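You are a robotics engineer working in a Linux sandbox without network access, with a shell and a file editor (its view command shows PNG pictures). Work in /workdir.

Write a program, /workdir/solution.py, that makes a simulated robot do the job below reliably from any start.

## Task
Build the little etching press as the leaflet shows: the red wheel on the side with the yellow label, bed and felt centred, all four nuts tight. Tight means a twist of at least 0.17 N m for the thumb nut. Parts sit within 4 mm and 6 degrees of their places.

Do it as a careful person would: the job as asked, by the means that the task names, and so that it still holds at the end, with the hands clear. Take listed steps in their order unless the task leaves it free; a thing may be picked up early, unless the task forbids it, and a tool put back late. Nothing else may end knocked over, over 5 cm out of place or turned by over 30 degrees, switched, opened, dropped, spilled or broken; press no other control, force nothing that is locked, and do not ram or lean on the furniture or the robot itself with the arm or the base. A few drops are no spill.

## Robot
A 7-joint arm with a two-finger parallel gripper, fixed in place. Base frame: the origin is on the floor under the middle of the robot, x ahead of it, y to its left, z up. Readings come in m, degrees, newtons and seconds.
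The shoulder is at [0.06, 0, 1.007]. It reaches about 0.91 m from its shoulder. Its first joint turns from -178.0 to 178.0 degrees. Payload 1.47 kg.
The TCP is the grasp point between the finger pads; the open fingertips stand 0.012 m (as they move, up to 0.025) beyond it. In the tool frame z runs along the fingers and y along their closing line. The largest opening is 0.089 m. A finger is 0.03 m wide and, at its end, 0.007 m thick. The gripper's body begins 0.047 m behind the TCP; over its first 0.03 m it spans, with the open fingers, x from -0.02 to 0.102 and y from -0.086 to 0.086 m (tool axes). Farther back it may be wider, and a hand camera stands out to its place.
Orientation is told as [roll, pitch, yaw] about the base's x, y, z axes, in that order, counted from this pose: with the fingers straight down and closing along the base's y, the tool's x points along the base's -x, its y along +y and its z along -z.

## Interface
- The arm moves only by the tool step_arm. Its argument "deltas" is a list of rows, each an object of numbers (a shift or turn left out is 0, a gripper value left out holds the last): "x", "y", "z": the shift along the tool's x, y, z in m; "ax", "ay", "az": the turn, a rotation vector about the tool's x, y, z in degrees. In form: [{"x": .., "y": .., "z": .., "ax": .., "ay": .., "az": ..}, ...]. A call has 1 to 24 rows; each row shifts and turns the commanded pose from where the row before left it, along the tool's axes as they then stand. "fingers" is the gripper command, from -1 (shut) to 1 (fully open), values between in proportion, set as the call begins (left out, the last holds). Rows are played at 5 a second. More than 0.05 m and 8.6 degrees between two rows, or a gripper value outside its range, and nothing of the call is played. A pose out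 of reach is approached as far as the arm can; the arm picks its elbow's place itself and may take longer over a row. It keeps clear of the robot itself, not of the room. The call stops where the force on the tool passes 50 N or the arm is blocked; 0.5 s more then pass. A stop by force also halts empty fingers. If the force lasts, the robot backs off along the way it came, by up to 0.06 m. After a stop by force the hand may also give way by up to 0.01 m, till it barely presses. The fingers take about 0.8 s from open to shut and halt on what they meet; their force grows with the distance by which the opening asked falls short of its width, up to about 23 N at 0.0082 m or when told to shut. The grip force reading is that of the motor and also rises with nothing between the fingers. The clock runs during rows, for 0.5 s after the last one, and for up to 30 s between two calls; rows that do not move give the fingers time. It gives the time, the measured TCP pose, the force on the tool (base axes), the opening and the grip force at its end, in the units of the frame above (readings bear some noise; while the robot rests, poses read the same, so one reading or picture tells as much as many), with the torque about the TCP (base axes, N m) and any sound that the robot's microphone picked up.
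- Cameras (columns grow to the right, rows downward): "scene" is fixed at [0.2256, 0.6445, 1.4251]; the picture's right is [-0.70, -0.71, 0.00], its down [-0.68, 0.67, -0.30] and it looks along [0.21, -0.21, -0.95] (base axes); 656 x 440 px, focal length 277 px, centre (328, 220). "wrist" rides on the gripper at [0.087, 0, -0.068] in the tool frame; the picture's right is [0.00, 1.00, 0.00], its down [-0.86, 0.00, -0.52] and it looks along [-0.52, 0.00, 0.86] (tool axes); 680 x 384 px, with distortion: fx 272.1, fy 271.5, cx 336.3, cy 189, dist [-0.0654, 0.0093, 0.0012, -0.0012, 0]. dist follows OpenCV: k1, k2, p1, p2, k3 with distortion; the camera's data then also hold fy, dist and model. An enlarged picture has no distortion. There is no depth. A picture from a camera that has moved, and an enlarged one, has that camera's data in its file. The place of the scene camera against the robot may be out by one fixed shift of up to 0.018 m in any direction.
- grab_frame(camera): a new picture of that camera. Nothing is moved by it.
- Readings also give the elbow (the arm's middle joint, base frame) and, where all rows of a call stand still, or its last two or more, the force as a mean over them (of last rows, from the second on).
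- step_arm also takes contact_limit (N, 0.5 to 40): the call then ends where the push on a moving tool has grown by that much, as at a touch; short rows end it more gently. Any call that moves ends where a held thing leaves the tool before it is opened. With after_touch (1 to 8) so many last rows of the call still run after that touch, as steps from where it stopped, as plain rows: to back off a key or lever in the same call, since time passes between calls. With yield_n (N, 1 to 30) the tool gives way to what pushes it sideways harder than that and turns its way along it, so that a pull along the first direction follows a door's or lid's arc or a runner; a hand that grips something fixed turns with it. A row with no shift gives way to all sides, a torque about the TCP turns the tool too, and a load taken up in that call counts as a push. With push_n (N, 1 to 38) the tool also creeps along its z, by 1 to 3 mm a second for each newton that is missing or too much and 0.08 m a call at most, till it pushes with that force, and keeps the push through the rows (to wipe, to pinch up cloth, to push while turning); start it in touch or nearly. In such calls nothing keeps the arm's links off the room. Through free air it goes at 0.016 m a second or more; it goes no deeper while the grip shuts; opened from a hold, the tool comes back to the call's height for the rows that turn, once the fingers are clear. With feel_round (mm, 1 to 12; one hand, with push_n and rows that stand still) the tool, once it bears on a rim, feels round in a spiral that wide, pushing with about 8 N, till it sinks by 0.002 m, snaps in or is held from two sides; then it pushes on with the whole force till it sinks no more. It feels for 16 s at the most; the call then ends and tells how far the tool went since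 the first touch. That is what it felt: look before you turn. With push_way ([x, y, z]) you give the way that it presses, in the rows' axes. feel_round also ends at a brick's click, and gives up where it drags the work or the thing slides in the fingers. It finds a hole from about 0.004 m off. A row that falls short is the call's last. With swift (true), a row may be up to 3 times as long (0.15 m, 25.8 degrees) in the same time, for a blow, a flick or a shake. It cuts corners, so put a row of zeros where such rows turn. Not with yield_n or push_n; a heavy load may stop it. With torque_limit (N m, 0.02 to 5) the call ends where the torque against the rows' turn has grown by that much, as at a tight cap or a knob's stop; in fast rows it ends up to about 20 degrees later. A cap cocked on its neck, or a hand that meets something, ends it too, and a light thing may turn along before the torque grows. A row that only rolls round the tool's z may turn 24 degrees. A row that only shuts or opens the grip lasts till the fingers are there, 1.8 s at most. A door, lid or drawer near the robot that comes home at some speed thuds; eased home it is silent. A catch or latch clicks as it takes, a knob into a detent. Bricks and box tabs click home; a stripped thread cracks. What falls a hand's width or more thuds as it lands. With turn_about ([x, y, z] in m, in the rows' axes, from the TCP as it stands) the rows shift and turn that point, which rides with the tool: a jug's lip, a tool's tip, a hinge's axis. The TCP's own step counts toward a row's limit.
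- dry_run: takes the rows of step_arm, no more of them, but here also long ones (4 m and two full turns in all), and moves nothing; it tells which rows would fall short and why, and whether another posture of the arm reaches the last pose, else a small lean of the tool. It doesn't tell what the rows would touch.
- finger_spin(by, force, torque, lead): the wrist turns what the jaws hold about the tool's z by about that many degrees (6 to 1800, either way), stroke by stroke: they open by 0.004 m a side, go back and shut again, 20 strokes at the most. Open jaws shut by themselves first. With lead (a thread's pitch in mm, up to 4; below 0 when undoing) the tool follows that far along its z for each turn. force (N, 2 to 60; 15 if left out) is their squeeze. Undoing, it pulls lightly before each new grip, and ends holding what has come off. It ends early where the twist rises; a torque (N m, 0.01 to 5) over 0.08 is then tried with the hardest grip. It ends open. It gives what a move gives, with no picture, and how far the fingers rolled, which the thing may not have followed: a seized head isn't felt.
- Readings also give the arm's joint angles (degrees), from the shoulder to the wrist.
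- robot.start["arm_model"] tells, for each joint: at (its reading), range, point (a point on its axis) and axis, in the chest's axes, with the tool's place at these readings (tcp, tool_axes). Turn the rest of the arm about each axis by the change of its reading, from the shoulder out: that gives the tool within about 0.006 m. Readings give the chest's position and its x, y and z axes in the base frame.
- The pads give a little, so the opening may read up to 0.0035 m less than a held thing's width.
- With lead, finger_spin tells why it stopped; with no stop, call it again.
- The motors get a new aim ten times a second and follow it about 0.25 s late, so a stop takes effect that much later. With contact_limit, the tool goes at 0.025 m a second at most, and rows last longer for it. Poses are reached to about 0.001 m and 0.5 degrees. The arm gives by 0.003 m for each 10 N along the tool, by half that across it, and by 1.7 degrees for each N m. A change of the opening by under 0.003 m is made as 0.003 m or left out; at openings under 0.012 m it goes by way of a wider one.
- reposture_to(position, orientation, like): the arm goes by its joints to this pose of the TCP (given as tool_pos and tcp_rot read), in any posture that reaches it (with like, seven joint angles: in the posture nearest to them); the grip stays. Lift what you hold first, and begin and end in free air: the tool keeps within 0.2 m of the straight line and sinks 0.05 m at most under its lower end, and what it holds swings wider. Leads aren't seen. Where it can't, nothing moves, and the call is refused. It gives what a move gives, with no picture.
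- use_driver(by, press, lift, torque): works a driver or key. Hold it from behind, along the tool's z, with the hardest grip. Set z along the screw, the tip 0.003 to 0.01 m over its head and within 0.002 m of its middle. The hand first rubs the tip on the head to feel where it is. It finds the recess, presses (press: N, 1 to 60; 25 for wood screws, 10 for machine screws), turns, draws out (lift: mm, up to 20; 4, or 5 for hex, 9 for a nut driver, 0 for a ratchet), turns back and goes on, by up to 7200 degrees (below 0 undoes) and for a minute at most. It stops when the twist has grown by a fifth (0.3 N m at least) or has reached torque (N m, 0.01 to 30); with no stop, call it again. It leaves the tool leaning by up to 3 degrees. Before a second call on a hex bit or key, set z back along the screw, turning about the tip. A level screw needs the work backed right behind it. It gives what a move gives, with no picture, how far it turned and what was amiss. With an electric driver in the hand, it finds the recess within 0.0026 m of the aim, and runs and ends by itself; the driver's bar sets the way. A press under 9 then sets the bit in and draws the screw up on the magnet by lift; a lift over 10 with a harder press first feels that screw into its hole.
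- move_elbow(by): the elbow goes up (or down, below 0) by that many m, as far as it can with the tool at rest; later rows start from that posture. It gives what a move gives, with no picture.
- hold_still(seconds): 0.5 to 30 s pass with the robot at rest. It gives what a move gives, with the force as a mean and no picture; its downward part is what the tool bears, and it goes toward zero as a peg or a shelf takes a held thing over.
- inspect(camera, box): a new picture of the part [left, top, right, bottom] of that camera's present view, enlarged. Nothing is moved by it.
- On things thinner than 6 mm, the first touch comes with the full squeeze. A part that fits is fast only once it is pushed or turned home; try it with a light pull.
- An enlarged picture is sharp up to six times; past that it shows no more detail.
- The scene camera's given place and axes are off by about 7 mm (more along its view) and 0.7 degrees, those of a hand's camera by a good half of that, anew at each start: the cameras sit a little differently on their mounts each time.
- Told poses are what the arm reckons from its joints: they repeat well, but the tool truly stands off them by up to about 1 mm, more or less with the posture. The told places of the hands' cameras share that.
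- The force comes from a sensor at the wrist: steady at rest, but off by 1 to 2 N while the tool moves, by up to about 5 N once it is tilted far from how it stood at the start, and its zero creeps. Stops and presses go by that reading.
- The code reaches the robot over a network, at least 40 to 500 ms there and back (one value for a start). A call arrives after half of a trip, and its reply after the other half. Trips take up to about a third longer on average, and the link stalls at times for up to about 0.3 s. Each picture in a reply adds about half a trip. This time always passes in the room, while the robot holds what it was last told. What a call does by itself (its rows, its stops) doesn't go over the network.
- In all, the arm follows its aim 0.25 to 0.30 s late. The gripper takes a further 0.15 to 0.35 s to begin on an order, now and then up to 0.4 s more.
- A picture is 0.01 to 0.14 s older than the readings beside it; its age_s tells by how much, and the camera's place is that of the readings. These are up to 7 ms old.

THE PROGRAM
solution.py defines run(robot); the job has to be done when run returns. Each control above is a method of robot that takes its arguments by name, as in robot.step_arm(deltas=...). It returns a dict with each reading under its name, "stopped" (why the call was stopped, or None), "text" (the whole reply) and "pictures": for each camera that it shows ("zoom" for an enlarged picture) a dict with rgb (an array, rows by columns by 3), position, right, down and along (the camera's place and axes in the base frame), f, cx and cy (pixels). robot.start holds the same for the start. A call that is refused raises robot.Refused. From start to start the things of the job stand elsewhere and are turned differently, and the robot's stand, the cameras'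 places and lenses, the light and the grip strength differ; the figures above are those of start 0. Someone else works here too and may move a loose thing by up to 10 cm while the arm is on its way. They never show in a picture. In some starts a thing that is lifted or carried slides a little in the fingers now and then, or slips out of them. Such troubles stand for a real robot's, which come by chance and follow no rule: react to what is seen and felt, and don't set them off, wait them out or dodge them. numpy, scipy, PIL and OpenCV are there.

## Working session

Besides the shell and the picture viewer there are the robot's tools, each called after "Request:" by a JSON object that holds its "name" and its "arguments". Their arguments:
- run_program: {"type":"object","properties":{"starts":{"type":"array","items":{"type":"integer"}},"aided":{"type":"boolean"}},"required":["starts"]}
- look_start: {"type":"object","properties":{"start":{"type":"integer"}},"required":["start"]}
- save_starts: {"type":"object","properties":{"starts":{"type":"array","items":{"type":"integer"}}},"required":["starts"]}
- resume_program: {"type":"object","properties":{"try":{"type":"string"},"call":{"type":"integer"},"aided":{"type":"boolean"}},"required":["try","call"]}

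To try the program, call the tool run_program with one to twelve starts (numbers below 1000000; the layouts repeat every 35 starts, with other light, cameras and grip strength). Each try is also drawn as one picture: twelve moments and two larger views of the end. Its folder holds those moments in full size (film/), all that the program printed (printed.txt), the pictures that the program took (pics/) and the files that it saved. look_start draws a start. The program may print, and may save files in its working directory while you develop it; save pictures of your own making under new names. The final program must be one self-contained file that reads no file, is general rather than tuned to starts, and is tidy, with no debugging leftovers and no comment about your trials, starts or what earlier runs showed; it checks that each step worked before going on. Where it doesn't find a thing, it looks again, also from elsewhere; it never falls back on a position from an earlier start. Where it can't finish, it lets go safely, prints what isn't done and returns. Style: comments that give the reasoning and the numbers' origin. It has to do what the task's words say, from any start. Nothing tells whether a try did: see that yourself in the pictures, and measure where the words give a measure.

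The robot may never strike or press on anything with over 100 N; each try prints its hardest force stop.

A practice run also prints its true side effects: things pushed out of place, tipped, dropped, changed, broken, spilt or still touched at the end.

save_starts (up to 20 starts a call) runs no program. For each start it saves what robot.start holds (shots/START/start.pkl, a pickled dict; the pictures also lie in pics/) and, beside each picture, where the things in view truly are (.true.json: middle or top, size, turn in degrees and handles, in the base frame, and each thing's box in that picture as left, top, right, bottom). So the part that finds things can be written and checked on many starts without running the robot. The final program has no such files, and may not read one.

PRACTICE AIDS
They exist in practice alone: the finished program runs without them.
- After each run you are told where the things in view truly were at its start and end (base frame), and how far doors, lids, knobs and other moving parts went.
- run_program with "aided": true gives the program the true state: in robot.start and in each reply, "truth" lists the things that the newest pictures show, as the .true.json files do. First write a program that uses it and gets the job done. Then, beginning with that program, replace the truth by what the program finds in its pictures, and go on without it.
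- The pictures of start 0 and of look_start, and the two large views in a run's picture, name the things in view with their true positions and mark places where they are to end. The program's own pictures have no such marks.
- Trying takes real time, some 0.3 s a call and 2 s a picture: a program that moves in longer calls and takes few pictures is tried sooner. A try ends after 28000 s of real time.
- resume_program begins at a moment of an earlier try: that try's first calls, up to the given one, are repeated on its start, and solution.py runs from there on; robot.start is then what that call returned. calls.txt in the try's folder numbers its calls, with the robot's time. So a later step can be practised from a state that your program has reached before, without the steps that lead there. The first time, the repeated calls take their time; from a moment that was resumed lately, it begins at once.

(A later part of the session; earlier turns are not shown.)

View /workdir/m.png

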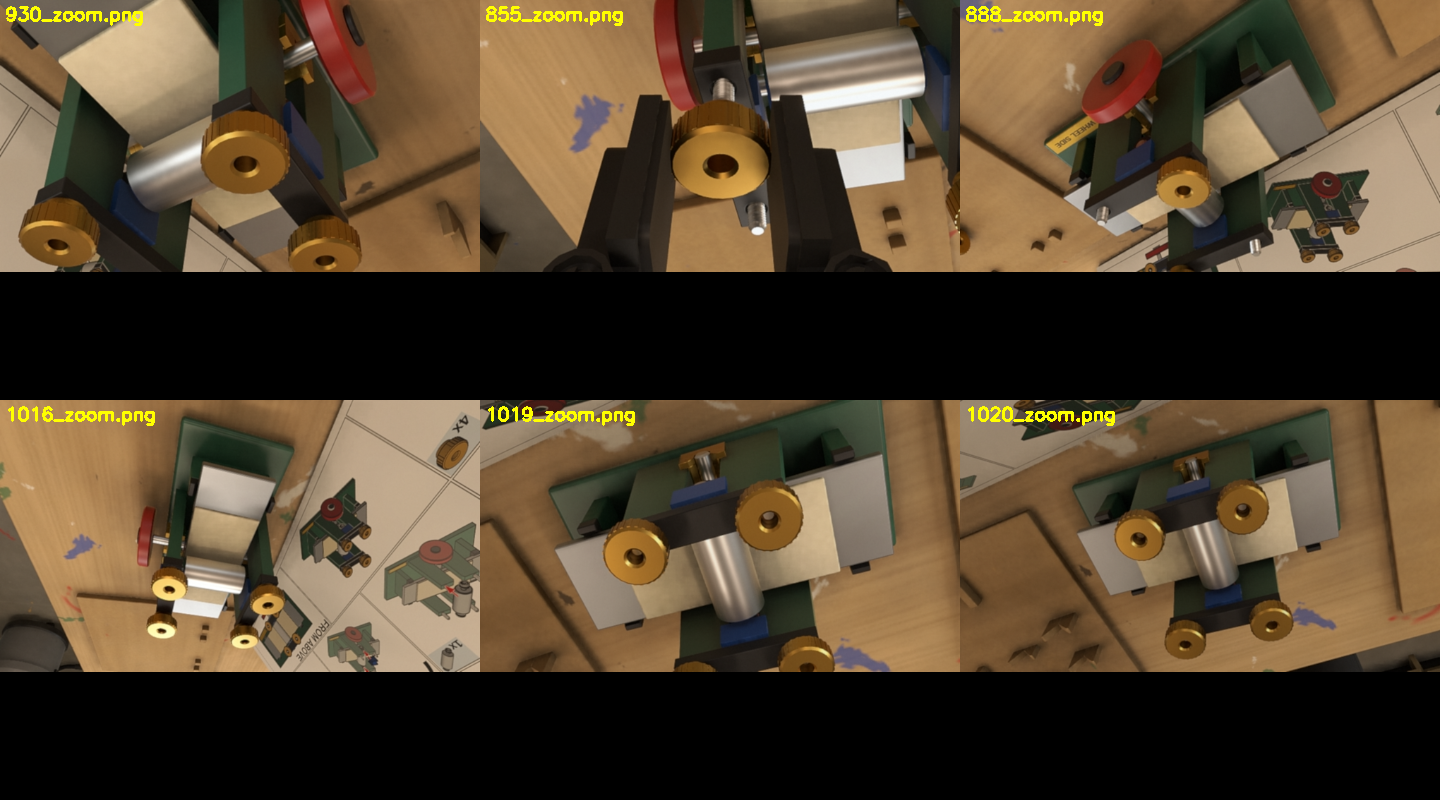

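Request:
{"name": "run_program", "arguments": {"starts": [148,149,150,151,152,153,154,155]}}

```text
start 148: the program ran to its end; ended at 1971 s after 608 calls; force stops 0; side effects: none; picture: runs/036_start148/film.png
truly, at the start (base frame, m): press frame middle [0.226, 0.4, 0.795], turned -148.0 degrees; drive roller middle [0.13, 0.476, 0.778], turned -48.0 degrees; press bed middle [0.123, 0.628, 0.76], turned -48.0 degrees; felt pad middle [0.025, 0.579, 0.758], turned -48.0 degrees; top roller middle [0.086, 0.511, 0.77], turned -48.0 degrees; brass bearing middle [0.27, 0.26, 0.748], turned -27.0 degrees; pressure block middle [0.442, 0.213, 0.756], turned -135.0 degrees; yoke bar middle [0.441, 0.304, 0.761], turned -45.0 degrees; brass bearing middle [0.496, 0.206, 0.756], turned -49.0 degrees; pressure block middle [0.514, 0.071, 0.748], turned 47.0 degrees; yoke bar middle [0.516, 0.229, 0.761], turned -45.0 degrees; thumb nut middle [0.328, 0.23, 0.755], turned -45.0 degrees; thumb nut middle [0.337, 0.306, 0.752], turned -132.0 degrees; thumb nut middle [0.385, 0.202, 0.755], turned -141.0 degrees; thumb nut middle [0.549, 0.109, 0.747], turned -144.0 degrees; fittings board middle [0.429, 0.217, 0.748], turned -45.0 degrees
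truly, at the end (base frame, m): press frame middle [0.226, 0.4, 0.795], turned -148.0 degrees; drive roller middle [0.22, 0.409, 0.774], turned -148.0 degrees; press bed middle [0.225, 0.4, 0.79], turned -148.0 degrees; felt pad middle [0.226, 0.4, 0.794], turned -148.0 degrees; top roller middle [0.226, 0.402, 0.809], turned 32.0 degrees; brass bearing middle [0.245, 0.369, 0.77], turned 32.0 degrees; pressure block middle [0.246, 0.369, 0.824], turned -148.0 degrees; yoke bar middle [0.246, 0.369, 0.837], turned 32.0 degrees; pressure block middle [0.207, 0.432, 0.824], turned 32.0 degrees; yoke bar middle [0.206, 0.431, 0.837], turned 32.0 degrees; thumb nut middle [0.223, 0.354, 0.849], turned 41.0 degrees; thumb nut middle [0.269, 0.383, 0.849], turned -130.0 degrees; thumb nut middle [0.23, 0.446, 0.849], turned 3.0 degrees; thumb nut middle [0.184, 0.417, 0.849], turned -103.0 degrees; press leaflet middle [0.419, 0.546, 0.873], turned -45.0 degrees; fittings board middle [0.429, 0.217, 0.748], turned -45.0 degrees
The press is built.

start 149: the program ran to its end; ended at 2271 s after 698 calls; force stops 0; side effects: none; picture: runs/036_start149/film.png
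truly, at the start (base frame, m): press frame middle [0.329, 0.526, 0.795], turned -41.0 degrees; drive roller middle [0.171, 0.586, 0.778], turned -43.0 degrees; press bed middle [0.151, 0.737, 0.76], turned -43.0 degrees; felt pad middle [0.107, 0.634, 0.798], turned 133.0 degrees; top roller middle [0.107, 0.64, 0.761], turned -41.0 degrees; brass bearing middle [0.305, 0.366, 0.748], turned -17.0 degrees; pressure block middle [0.494, 0.295, 0.756], turned 22.0 degrees; yoke bar middle [0.477, 0.41, 0.761], turned -45.0 degrees; brass bearing middle [0.448, 0.344, 0.756], turned -45.0 degrees; pressure block middle [0.63, 0.384, 0.748], turned 87.0 degrees; yoke bar middle [0.552, 0.335, 0.761], turned -45.0 degrees; thumb nut middle [0.366, 0.37, 0.755], turned -62.0 degrees; thumb nut middle [0.402, 0.298, 0.755], turned -45.0 degrees; thumb nut middle [0.44, 0.26, 0.755], turned -45.0 degrees; thumb nut middle [0.498, 0.218, 0.755], turned -10.0 degrees; fittings board middle [0.465, 0.323, 0.748], turned -45.0 degrees
truly, at the end (base frame, m): press frame middle [0.329, 0.526, 0.795], turned -41.0 degrees; drive roller middle [0.322, 0.518, 0.774], turned -41.0 degrees; press bed middle [0.328, 0.526, 0.79], turned 138.0 degrees; felt pad middle [0.33, 0.525, 0.794], turned 139.0 degrees; top roller middle [0.33, 0.526, 0.809], turned -41.0 degrees; brass bearing middle [0.353, 0.554, 0.77], turned -40.0 degrees; pressure block middle [0.353, 0.554, 0.824], turned 139.0 degrees; yoke bar middle [0.353, 0.554, 0.837], turned -41.0 degrees; brass bearing middle [0.305, 0.498, 0.77], turned 139.0 degrees; pressure block middle [0.304, 0.498, 0.824], turned -41.0 degrees; yoke bar middle [0.304, 0.499, 0.837], turned -41.0 degrees; thumb nut middle [0.374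, 0.536, 0.849], turned 0.0 degrees; thumb nut middle [0.284, 0.516, 0.849], turned 35.0 degrees; thumb nut middle [0.325, 0.48, 0.849], turned 29.0 degrees; thumb nut middle [0.333, 0.571, 0.849], turned 63.0 degrees; press leaflet middle [0.382, 0.73, 0.873], turned -45.0 degrees
Looking again: the bearing slipped from the jaws.
Looking again: the fingers met something beside the drive roller.
Looking again: the fingers met something beside the drive roller.
The press is built.

start 150: the program ran to its end; ended at 1999 s after 645 calls; force stops 0; side effects: none; picture: runs/036_start150/film.png
truly, at the start (base frame, m): press frame middle [0.508, 0.19, 0.795], turned -93.0 degrees; drive roller middle [0.431, 0.348, 0.778], turned -87.0 degrees; press bed middle [0.52, 0.471, 0.76], turned -87.0 degrees; felt pad middle [0.414, 0.495, 0.758], turned -87.0 degrees; top roller middle [0.419, 0.403, 0.77], turned -87.0 degrees; brass bearing middle [0.433, -0.043, 0.756], turned 173.0 degrees; pressure block middle [0.574, -0.045, 0.748], turned -70.0 degrees; yoke bar middle [0.527, 0.003, 0.761], turned -90.0 degrees; brass bearing middle [0.485, -0.101, 0.756], turned -159.0 degrees; pressure block middle [0.512, -0.213, 0.748], turned 27.0 degrees; yoke bar middle [0.527, -0.103, 0.761], turned -90.0 degrees; thumb nut middle [0.373, 0.067, 0.751], turned -35.0 degrees; thumb nut middle [0.395, -0.023, 0.755], turned -90.0 degrees; thumb nut middle [0.395, -0.077, 0.755], turned -90.0 degrees; thumb nut middle [0.428, -0.222, 0.747], turned 45.0 degrees; fittings board middle [0.457, -0.05, 0.748], turned -90.0 degrees
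truly, at the end (base frame, m): press frame middle [0.508, 0.19, 0.795], turned -92.0 degrees; drive roller middle [0.497, 0.19, 0.774], turned -92.0 degrees; press bed middle [0.508, 0.189, 0.79], turned -92.0 degrees; felt pad middle [0.508, 0.189, 0.794], turned 88.0 degrees; top roller middle [0.508, 0.189, 0.809], turned -92.0 degrees; pressure block middle [0.471, 0.191, 0.824], turned -92.0 degrees; yoke bar middle [0.545, 0.188, 0.837], turned -92.0 degrees; brass bearing middle [0.47, 0.191, 0.77], turned -92.0 degrees; pressure block middle [0.545, 0.188, 0.824], turned 88.0 degrees; yoke bar middle [0.471, 0.191, 0.837], turned -92.0 degrees; thumb nut middle [0.544, 0.161, 0.849], turned 105.0 degrees; thumb nut middle [0.472, 0.218, 0.849], turned 58.0 degrees; thumb nut middle [0.47, 0.164, 0.849], turned 51.0 degrees; thumb nut middle [0.546, 0.215, 0.849], turned 156.0 degrees; press leaflet middle [0.682, 0.19, 0.873], turned -90.0 degrees; roller board middle [0.452, 0.436, 0.756], turned -87.0 degrees
Looking again: the top roller slipped from the jaws.
The press is built.

start 151: the program ran to its end; ended at 2127 s after 651 calls; force stops 0; side effects: none; picture: runs/036_start151/film.png
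truly, at the start (base frame, m): press frame middle [0.248, 0.385, 0.795], turned 124.0 degrees; drive roller middle [0.121, 0.476, 0.778], turned -47.0 degrees; press bed middle [0.11, 0.627, 0.76], turned -47.0 degrees; felt pad middle [0.013, 0.577, 0.758], turned -47.0 degrees; top roller middle [0.076, 0.51, 0.77], turned -47.0 degrees; brass bearing middle [0.353, 0.283, 0.756], turned -19.0 degrees; pressure block middle [0.45, 0.201, 0.756], turned -45.0 degrees; yoke bar middle [0.441, 0.304, 0.761], turned -45.0 degrees; brass bearing middle [0.421, 0.264, 0.756], turned -37.0 degrees; pressure block middle [0.458, 0.126, 0.756], turned 105.0 degrees; yoke bar middle [0.516, 0.229, 0.761], turned -45.0 degrees; thumb nut middle [0.322, 0.251, 0.755], turned 18.0 degrees; thumb nut middle [0.337, 0.191, 0.755], turned -180.0 degrees; thumb nut middle [0.417, 0.148, 0.755], turned 30.0 degrees; thumb nut middle [0.64, 0.199, 0.747], turned 65.0 degrees; fittings board middle [0.429, 0.217, 0.748], turned -45.0 degrees
truly, at the end (base frame, m): press frame middle [0.248, 0.385, 0.795], turned 124.0 degrees; drive roller middle [0.256, 0.39, 0.774], turned 125.0 degrees; press bed middle [0.249, 0.386, 0.79], turned -56.0 degrees; felt pad middle [0.249, 0.386, 0.794], turned -56.0 degrees; top roller middle [0.249, 0.386, 0.809], turned -56.0 degrees; pressure block middle [0.218, 0.365, 0.824], turned -56.0 degrees; yoke bar middle [0.218, 0.365, 0.837], turned -56.0 degrees; brass bearing middle [0.278, 0.406, 0.77], turned 125.0 degrees; pressure block middle [0.279, 0.406, 0.824], turned -56.0 degrees; yoke bar middle [0.279, 0.407, 0.837], turned -55.0 degrees; thumb nut middle [0.202, 0.387, 0.849], turned 85.0 degrees; thumb nut middle [0.294,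 0.384, 0.849], turned 114.0 degrees; thumb nut middle [0.263, 0.429, 0.849], turned 120.0 degrees; thumb nut middle [0.233, 0.342, 0.849], turned 37.0 degrees; press leaflet middle [0.429, 0.535, 0.873], turned -43.0 degrees; roller board middle [0.079, 0.558, 0.756], turned -47.0 degrees
Looking again: the jaws did not get the bed.
The press is built.

start 152: the program ran to its end; ended at 2227 s after 686 calls; force stops 0; side effects: none; picture: runs/036_start152/film.png
truly, at the start (base frame, m): press frame middle [0.296, 0.428, 0.795], turned -4.0 degrees; drive roller middle [0.158, 0.513, 0.778], turned -43.0 degrees; press bed middle [0.139, 0.663, 0.76], turned -43.0 degrees; felt pad middle [0.045, 0.608, 0.758], turned -43.0 degrees; top roller middle [0.111, 0.545, 0.77], turned -43.0 degrees; brass bearing middle [0.421, 0.319, 0.756], turned -73.0 degrees; pressure block middle [0.485, 0.236, 0.756], turned -45.0 degrees; yoke bar middle [0.477, 0.339, 0.761], turned -45.0 degrees; brass bearing middle [0.448, 0.273, 0.756], turned -45.0 degrees; pressure block middle [0.639, 0.224, 0.748], turned 153.0 degrees; yoke bar middle [0.552, 0.264, 0.761], turned -45.0 degrees; thumb nut middle [0.363, 0.266, 0.755], turned -45.0 degrees; thumb nut middle [0.393, 0.214, 0.755], turned -52.0 degrees; thumb nut middle [0.44, 0.19, 0.755], turned -45.0 degrees; thumb nut middle [0.538, 0.119, 0.747], turned 123.0 degrees; roller board middle [0.112, 0.592, 0.756], turned -43.0 degrees
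truly, at the end (base frame, m): press frame middle [0.296, 0.428, 0.795], turned -4.0 degrees; drive roller middle [0.296, 0.418, 0.774], turned -4.0 degrees; press bed middle [0.297, 0.428, 0.79], turned 176.0 degrees; felt pad middle [0.297, 0.428, 0.794], turned 176.0 degrees; top roller middle [0.296, 0.427, 0.809], turned -4.0 degrees; pressure block middle [0.299, 0.465, 0.824], turned 176.0 degrees; yoke bar middle [0.3, 0.465, 0.837], turned -4.0 degrees; brass bearing middle [0.294, 0.39, 0.77], turned 176.0 degrees; pressure block middle [0.294, 0.391, 0.824], turned -4.0 degrees; yoke bar middle [0.294, 0.391, 0.837], turned -4.0 degrees; thumb nut middle [0.326, 0.463, 0.849], turned 136.0 degrees; thumb nut middle [0.267, 0.393, 0.849], turned 136.0 degrees; thumb nut middle [0.321, 0.389, 0.849], turned 19.0 degrees; thumb nut middle [0.272, 0.466, 0.849], turned -29.0 degrees; fittings board middle [0.465, 0.252, 0.748], turned -45.0 degrees; press leaflet middle [0.426, 0.614, 0.873], turned -44.0 degrees
Looking again: the jaws did not get the pressure block.
Looking again: the pressure block slipped from the jaws.
The press is built.

start 153: the program ran to its end; ended at 2337 s after 761 calls; force stops 0; side effects: none; picture: runs/036_start153/film.png
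truly, at the start (base frame, m): press frame middle [0.307, 0.486, 0.795], turned -43.0 degrees; drive roller middle [0.129, 0.478, 0.762], turned -145.0 degrees; press bed middle [0.111, 0.705, 0.76], turned -45.0 degrees; felt pad middle [0.02, 0.652, 0.773], turned -49.0 degrees; top roller middle [0.028, 0.572, 0.761], turned -45.0 degrees; brass bearing middle [0.347, 0.346, 0.756], turned 11.0 degrees; pressure block middle [0.506, 0.386, 0.748], turned -8.0 degrees; yoke bar middle [0.441, 0.375, 0.761], turned -45.0 degrees; brass bearing middle [0.42, 0.317, 0.756], turned 84.0 degrees; pressure block middle [0.579, 0.178, 0.748], turned -22.0 degrees; yoke bar middle [0.516, 0.3, 0.761], turned -45.0 degrees; thumb nut middle [0.268, 0.329, 0.747], turned -142.0 degrees; thumb nut middle [0.334, 0.281, 0.755], turned 27.0 degrees; thumb nut middle [0.405, 0.225, 0.755], turned -45.0 degrees; thumb nut middle [0.48, 0.133, 0.747], turned -69.0 degrees; fittings board middle [0.429, 0.288, 0.748], turned -45.0 degrees
truly, at the end (base frame, m): press frame middle [0.307, 0.486, 0.795], turned -43.0 degrees; drive roller middle [0.301, 0.479, 0.774], turned -43.0 degrees; press bed middle [0.308, 0.485, 0.79], turned -43.0 degrees; felt pad middle [0.306, 0.486, 0.794], turned -43.0 degrees; top roller middle [0.307, 0.487, 0.809], turned -43.0 degrees; brass bearing middle [0.332, 0.513, 0.77], turned -43.0 degrees; pressure block middle [0.281, 0.459, 0.824], turned -43.0 degrees; yoke bar middle [0.332, 0.513, 0.837], turned -43.0 degrees; pressure block middle [0.332, 0.512, 0.824], turned 137.0 degrees; yoke bar middle [0.281, 0.459, 0.837], turned -43.0 degrees; thumb nut middle [0.313, 0.531, 0.849], turned -65.0 degrees; thumb nut middle [0.352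, 0.494, 0.849], turned 88.0 degrees; thumb nut middle [0.262, 0.477, 0.849], turned 31.0 degrees; thumb nut middle [0.301, 0.44, 0.849], turned 70.0 degrees; press leaflet middle [0.385, 0.644, 0.873], turned -45.0 degrees; fittings board middle [0.429, 0.288, 0.748], turned -45.0 degrees
Looking again: the thumb nut slipped from the jaws.
The press is built.

start 154: the program ran to its end; ended at 2168 s after 730 calls; force stops 0; side effects: none; picture: runs/036_start154/film.png
truly, at the start (base frame, m): press frame middle [0.376, 0.501, 0.795], turned 47.0 degrees; drive roller middle [0.231, 0.559, 0.778], turned -45.0 degrees; press bed middle [0.214, 0.71, 0.76], turned -45.0 degrees; felt pad middle [0.119, 0.656, 0.758], turned -45.0 degrees; top roller middle [0.184, 0.592, 0.77], turned -45.0 degrees; brass bearing middle [0.472, 0.275, 0.756], turned 63.0 degrees; pressure block middle [0.584, 0.327, 0.756], turned -135.0 degrees; yoke bar middle [0.547, 0.41, 0.761], turned -45.0 degrees; brass bearing middle [0.613, 0.408, 0.751], turned -41.0 degrees; pressure block middle [0.725, 0.268, 0.748], turned -24.0 degrees; yoke bar middle [0.622, 0.335, 0.761], turned -45.0 degrees; thumb nut middle [0.377, 0.369, 0.747], turned 88.0 degrees; thumb nut middle [0.505, 0.334, 0.755], turned 118.0 degrees; thumb nut middle [0.511, 0.26, 0.755], turned -45.0 degrees; thumb nut middle [0.731, 0.382, 0.747], turned -78.0 degrees; roller board middle [0.186, 0.639, 0.756], turned -45.0 degrees
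truly, at the end (base frame, m): press frame middle [0.376, 0.501, 0.795], turned 47.0 degrees; drive roller middle [0.384, 0.494, 0.774], turned 47.0 degrees; press bed middle [0.375, 0.5, 0.79], turned -133.0 degrees; felt pad middle [0.376, 0.501, 0.794], turned -133.0 degrees; top roller middle [0.376, 0.501, 0.809], turned 47.0 degrees; brass bearing middle [0.349, 0.526, 0.77], turned 47.0 degrees; pressure block middle [0.349, 0.526, 0.824], turned -133.0 degrees; yoke bar middle [0.349, 0.526, 0.837], turned 47.0 degrees; brass bearing middle [0.403, 0.476, 0.77], turned 47.0 degrees; pressure block middle [0.403, 0.476, 0.824], turned 47.0 degrees; yoke bar middle [0.403, 0.476, 0.837], turned 47.0 degrees; thumb nut middle [0.368, 0.546, 0.849], turned 143.0 degrees; thumb nut middle [0.385, 0.456, 0.849], turned -86.0 degrees; thumb nut middle [0.422, 0.495, 0.849], turned -78.0 degrees; thumb nut middle [0.331, 0.506, 0.849], turned -7.0 degrees; press leaflet middle [0.525, 0.652, 0.873], turned -45.0 degrees
Looking again: the drive roller would not go in.
The press is built.

start 155: the program ran to its end; ended at 1954 s after 574 calls; force stops 0; side effects: none; picture: runs/036_start155/film.png
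truly, at the start (base frame, m): press frame middle [0.303, 0.425, 0.795], turned -60.0 degrees; drive roller middle [0.167, 0.523, 0.778], turned -43.0 degrees; press bed middle [0.145, 0.673, 0.76], turned -43.0 degrees; felt pad middle [0.052, 0.616, 0.758], turned -43.0 degrees; top roller middle [0.058, 0.553, 0.761], turned -132.0 degrees; brass bearing middle [0.412, 0.31, 0.756], turned -45.0 degrees; pressure block middle [0.505, 0.256, 0.756], turned 152.0 degrees; yoke bar middle [0.477, 0.339, 0.761], turned -45.0 degrees; brass bearing middle [0.448, 0.273, 0.756], turned -45.0 degrees; pressure block middle [0.612, 0.181, 0.748], turned 61.0 degrees; yoke bar middle [0.552, 0.264, 0.761], turned -45.0 degrees; thumb nut middle [0.348, 0.267, 0.755], turned 164.0 degrees; thumb nut middle [0.402, 0.228, 0.755], turned -45.0 degrees; thumb nut middle [0.454, 0.206, 0.755], turned 140.0 degrees; thumb nut middle [0.516, 0.199, 0.755], turned 18.0 degrees; press leaflet middle [0.454, 0.581, 0.873], turned -45.0 degrees
truly, at the end (base frame, m): press frame middle [0.303, 0.425, 0.795], turned -61.0 degrees; drive roller middle [0.293, 0.418, 0.774], turned -61.0 degrees; press bed middle [0.303, 0.426, 0.79], turned -61.0 degrees; felt pad middle [0.303, 0.424, 0.794], turned -61.0 degrees; top roller middle [0.303, 0.424, 0.809], turned 120.0 degrees; brass bearing middle [0.335, 0.443, 0.77], turned 119.0 degrees; pressure block middle [0.335, 0.443, 0.824], turned -61.0 degrees; yoke bar middle [0.335, 0.443, 0.837], turned -60.0 degrees; brass bearing middle [0.271, 0.406, 0.77], turned 119.0 degrees; pressure block middle [0.271, 0.407, 0.824], turned 119.0 degrees; yoke bar middle [0.271, 0.407, 0.837], turned -61.0 degrees; thumb nut middle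 [0.349, 0.42, 0.849], turned -125.0 degrees; thumb nut middle [0.258, 0.43, 0.849], turned 30.0 degrees; thumb nut middle [0.284, 0.383, 0.849], turned -153.0 degrees; thumb nut middle [0.322, 0.467, 0.849], turned 99.0 degrees; press leaflet middle [0.454, 0.581, 0.873], turned -45.0 degrees
The press is built.
```

Request:
{"name": "run_program", "arguments": {"starts": [156,157,158]}}

```text
start 156: the program ran to its end; ended at 2210 s after 784 calls; force stops 0; side effects: none; picture: runs/037_start156/film.png
truly, at the start (base frame, m): press frame middle [0.385, 0.453, 0.795], turned -42.0 degrees; drive roller middle [0.233, 0.518, 0.778], turned -45.0 degrees; press bed middle [0.217, 0.67, 0.76], turned -45.0 degrees; felt pad middle [0.122, 0.617, 0.758], turned -45.0 degrees; top roller middle [0.187, 0.552, 0.77], turned -45.0 degrees; brass bearing middle [0.482, 0.31, 0.756], turned -45.0 degrees; pressure block middle [0.516, 0.273, 0.756], turned -161.0 degrees; yoke bar middle [0.547, 0.339, 0.761], turned -45.0 degrees; brass bearing middle [0.641, 0.301, 0.755], turned -81.0 degrees; pressure block middle [0.619, 0.128, 0.748], turned 178.0 degrees; yoke bar middle [0.622, 0.264, 0.761], turned -45.0 degrees; thumb nut middle [0.46, 0.229, 0.755], turned 100.0 degrees; thumb nut middle [0.401, 0.314, 0.747], turned 111.0 degrees; thumb nut middle [0.511, 0.189, 0.755], turned -45.0 degrees; thumb nut middle [0.731, 0.264, 0.747], turned -42.0 degrees; fittings board middle [0.535, 0.252, 0.748], turned -45.0 degrees
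truly, at the end (base frame, m): press frame middle [0.385, 0.453, 0.795], turned -42.0 degrees; drive roller middle [0.377, 0.445, 0.774], turned -42.0 degrees; press bed middle [0.385, 0.453, 0.79], turned -42.0 degrees; felt pad middle [0.383, 0.454, 0.794], turned 138.0 degrees; top roller middle [0.385, 0.453, 0.809], turned -42.0 degrees; brass bearing middle [0.41, 0.481, 0.77], turned 138.0 degrees; pressure block middle [0.41, 0.481, 0.824], turned -42.0 degrees; yoke bar middle [0.409, 0.481, 0.837], turned -42.0 degrees; brass bearing middle [0.36, 0.425, 0.77], turned 138.0 degrees; pressure block middle [0.36, 0.425, 0.824], turned -42.0 degrees; yoke bar middle [0.36, 0.425, 0.837], turned -42.0 degrees; thumb nut middle [0.43, 0.463, 0.849], turned 176.0 degrees; thumb nut middle [0.389, 0.499, 0.849], turned 135.0 degrees; thumb nut middle [0.34, 0.444, 0.849], turned 44.0 degrees; thumb nut middle [0.38, 0.408, 0.849], turned -41.0 degrees; press leaflet middle [0.525, 0.581, 0.873], turned -45.0 degrees
Looking again: the jaws did not get the pressure block.
Looking again: the thumb nut slipped from the jaws.
Looking again: the thumb nut slipped from the jaws.
The press is built.

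start 157: the program ran to its end; ended at 2061 s after 668 calls; force stops 0; side effects: none; picture: runs/037_start157/film.png
truly, at the start (base frame, m): press frame middle [0.489, 0.479, 0.795], turned -26.0 degrees; drive roller middle [0.339, 0.554, 0.778], turned -45.0 degrees; press bed middle [0.323, 0.705, 0.76], turned -45.0 degrees; felt pad middle [0.228, 0.652, 0.758], turned -45.0 degrees; top roller middle [0.293, 0.587, 0.77], turned -45.0 degrees; brass bearing middle [0.581, 0.374, 0.756], turned -68.0 degrees; pressure block middle [0.692, 0.276, 0.756], turned -140.0 degrees; yoke bar middle [0.653, 0.375, 0.761], turned -45.0 degrees; brass bearing middle [0.625, 0.308, 0.756], turned -45.0 degrees; pressure block middle [0.755, 0.143, 0.748], turned -161.0 degrees; yoke bar middle [0.728, 0.3, 0.761], turned -45.0 degrees; thumb nut middle [0.558, 0.336, 0.755], turned -54.0 degrees; thumb nut middle [0.528, 0.287, 0.755], turned -92.0 degrees; thumb nut middle [0.624, 0.213, 0.755], turned -107.0 degrees; thumb nut middle [0.787, 0.231, 0.747], turned 38.0 degrees; roller board middle [0.295, 0.634, 0.756], turned -45.0 degrees
truly, at the end (base frame, m): press frame middle [0.488, 0.479, 0.795], turned -26.0 degrees; drive roller middle [0.484, 0.469, 0.774], turned -26.0 degrees; press bed middle [0.488, 0.479, 0.79], turned 154.0 degrees; felt pad middle [0.488, 0.478, 0.794], turned 153.0 degrees; top roller middle [0.488, 0.48, 0.809], turned -26.0 degrees; pressure block middle [0.504, 0.512, 0.824], turned 154.0 degrees; yoke bar middle [0.504, 0.513, 0.837], turned -26.0 degrees; brass bearing middle [0.472, 0.446, 0.77], turned 154.0 degrees; pressure block middle [0.472, 0.446, 0.824], turned -26.0 degrees;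 yoke bar middle [0.472, 0.446, 0.837], turned -25.0 degrees; thumb nut middle [0.529, 0.5, 0.849], turned 41.0 degrees; thumb nut middle [0.448, 0.457, 0.849], turned 3.0 degrees; thumb nut middle [0.497, 0.434, 0.849], turned -13.0 degrees; thumb nut middle [0.48, 0.524, 0.849], turned 63.0 degrees; press leaflet middle [0.645, 0.609, 0.873], turned -45.0 degrees; roller board middle [0.295, 0.634, 0.756], turned -45.0 degrees
Looking again: the yoke bar slipped from the jaws.
Looking again: the jaws did not get the thumb nut.
The press is built.

start 158: the program ran to its end; ended at 1895 s after 567 calls; force stops 0; side effects: none; picture: runs/037_start158/film.png
truly, at the start (base frame, m): press frame middle [0.21, 0.483, 0.795], turned -131.0 degrees; drive roller middle [0.119, 0.546, 0.778], turned -48.0 degrees; press bed middle [0.112, 0.698, 0.76], turned -48.0 degrees; felt pad middle [0.014, 0.65, 0.758], turned -48.0 degrees; top roller middle [0.009, 0.588, 0.761], turned 52.0 degrees; brass bearing middle [0.373, 0.368, 0.756], turned -139.0 degrees; pressure block middle [0.45, 0.271, 0.756], turned -45.0 degrees; yoke bar middle [0.441, 0.375, 0.761], turned -45.0 degrees; brass bearing middle [0.395, 0.317, 0.756], turned -139.0 degrees; pressure block middle [0.604, 0.324, 0.748], turned 116.0 degrees; yoke bar middle [0.516, 0.3, 0.761], turned -45.0 degrees; thumb nut middle [0.337, 0.31, 0.755], turned 100.0 degrees; thumb nut middle [0.366, 0.263, 0.755], turned -45.0 degrees; thumb nut middle [0.405, 0.225, 0.755], turned -45.0 degrees; thumb nut middle [0.538, 0.143, 0.747], turned 145.0 degrees; fittings board middle [0.429, 0.288, 0.748], turned -45.0 degrees
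truly, at the end (base frame, m): press frame middle [0.21, 0.483, 0.795], turned -131.0 degrees; drive roller middle [0.201, 0.49, 0.774], turned -131.0 degrees; press bed middle [0.21, 0.483, 0.79], turned 49.0 degrees; felt pad middle [0.209, 0.482, 0.794], turned 49.0 degrees; top roller middle [0.21, 0.483, 0.809], turned -131.0 degrees; brass bearing middle [0.238, 0.459, 0.77], turned -131.0 degrees; pressure block middle [0.238, 0.458, 0.824], turned -132.0 degrees; yoke bar middle [0.238, 0.458, 0.837], turned 49.0 degrees; pressure block middle [0.182, 0.507, 0.824], turned -131.0 degrees; yoke bar middle [0.182, 0.507, 0.837], turned 48.0 degrees; thumb nut middle [0.22, 0.438, 0.849], turned 162.0 degrees; thumb nut middle [0.2, 0.528, 0.849], turned 24.0 degrees; thumb nut middle [0.164, 0.487, 0.849], turned 34.0 degrees; thumb nut middle [0.256, 0.479, 0.849], turned -131.0 degrees; press leaflet middle [0.419, 0.616, 0.873], turned -45.0 degrees; fittings board middle [0.429, 0.288, 0.748], turned -45.0 degrees
The press is built.
```

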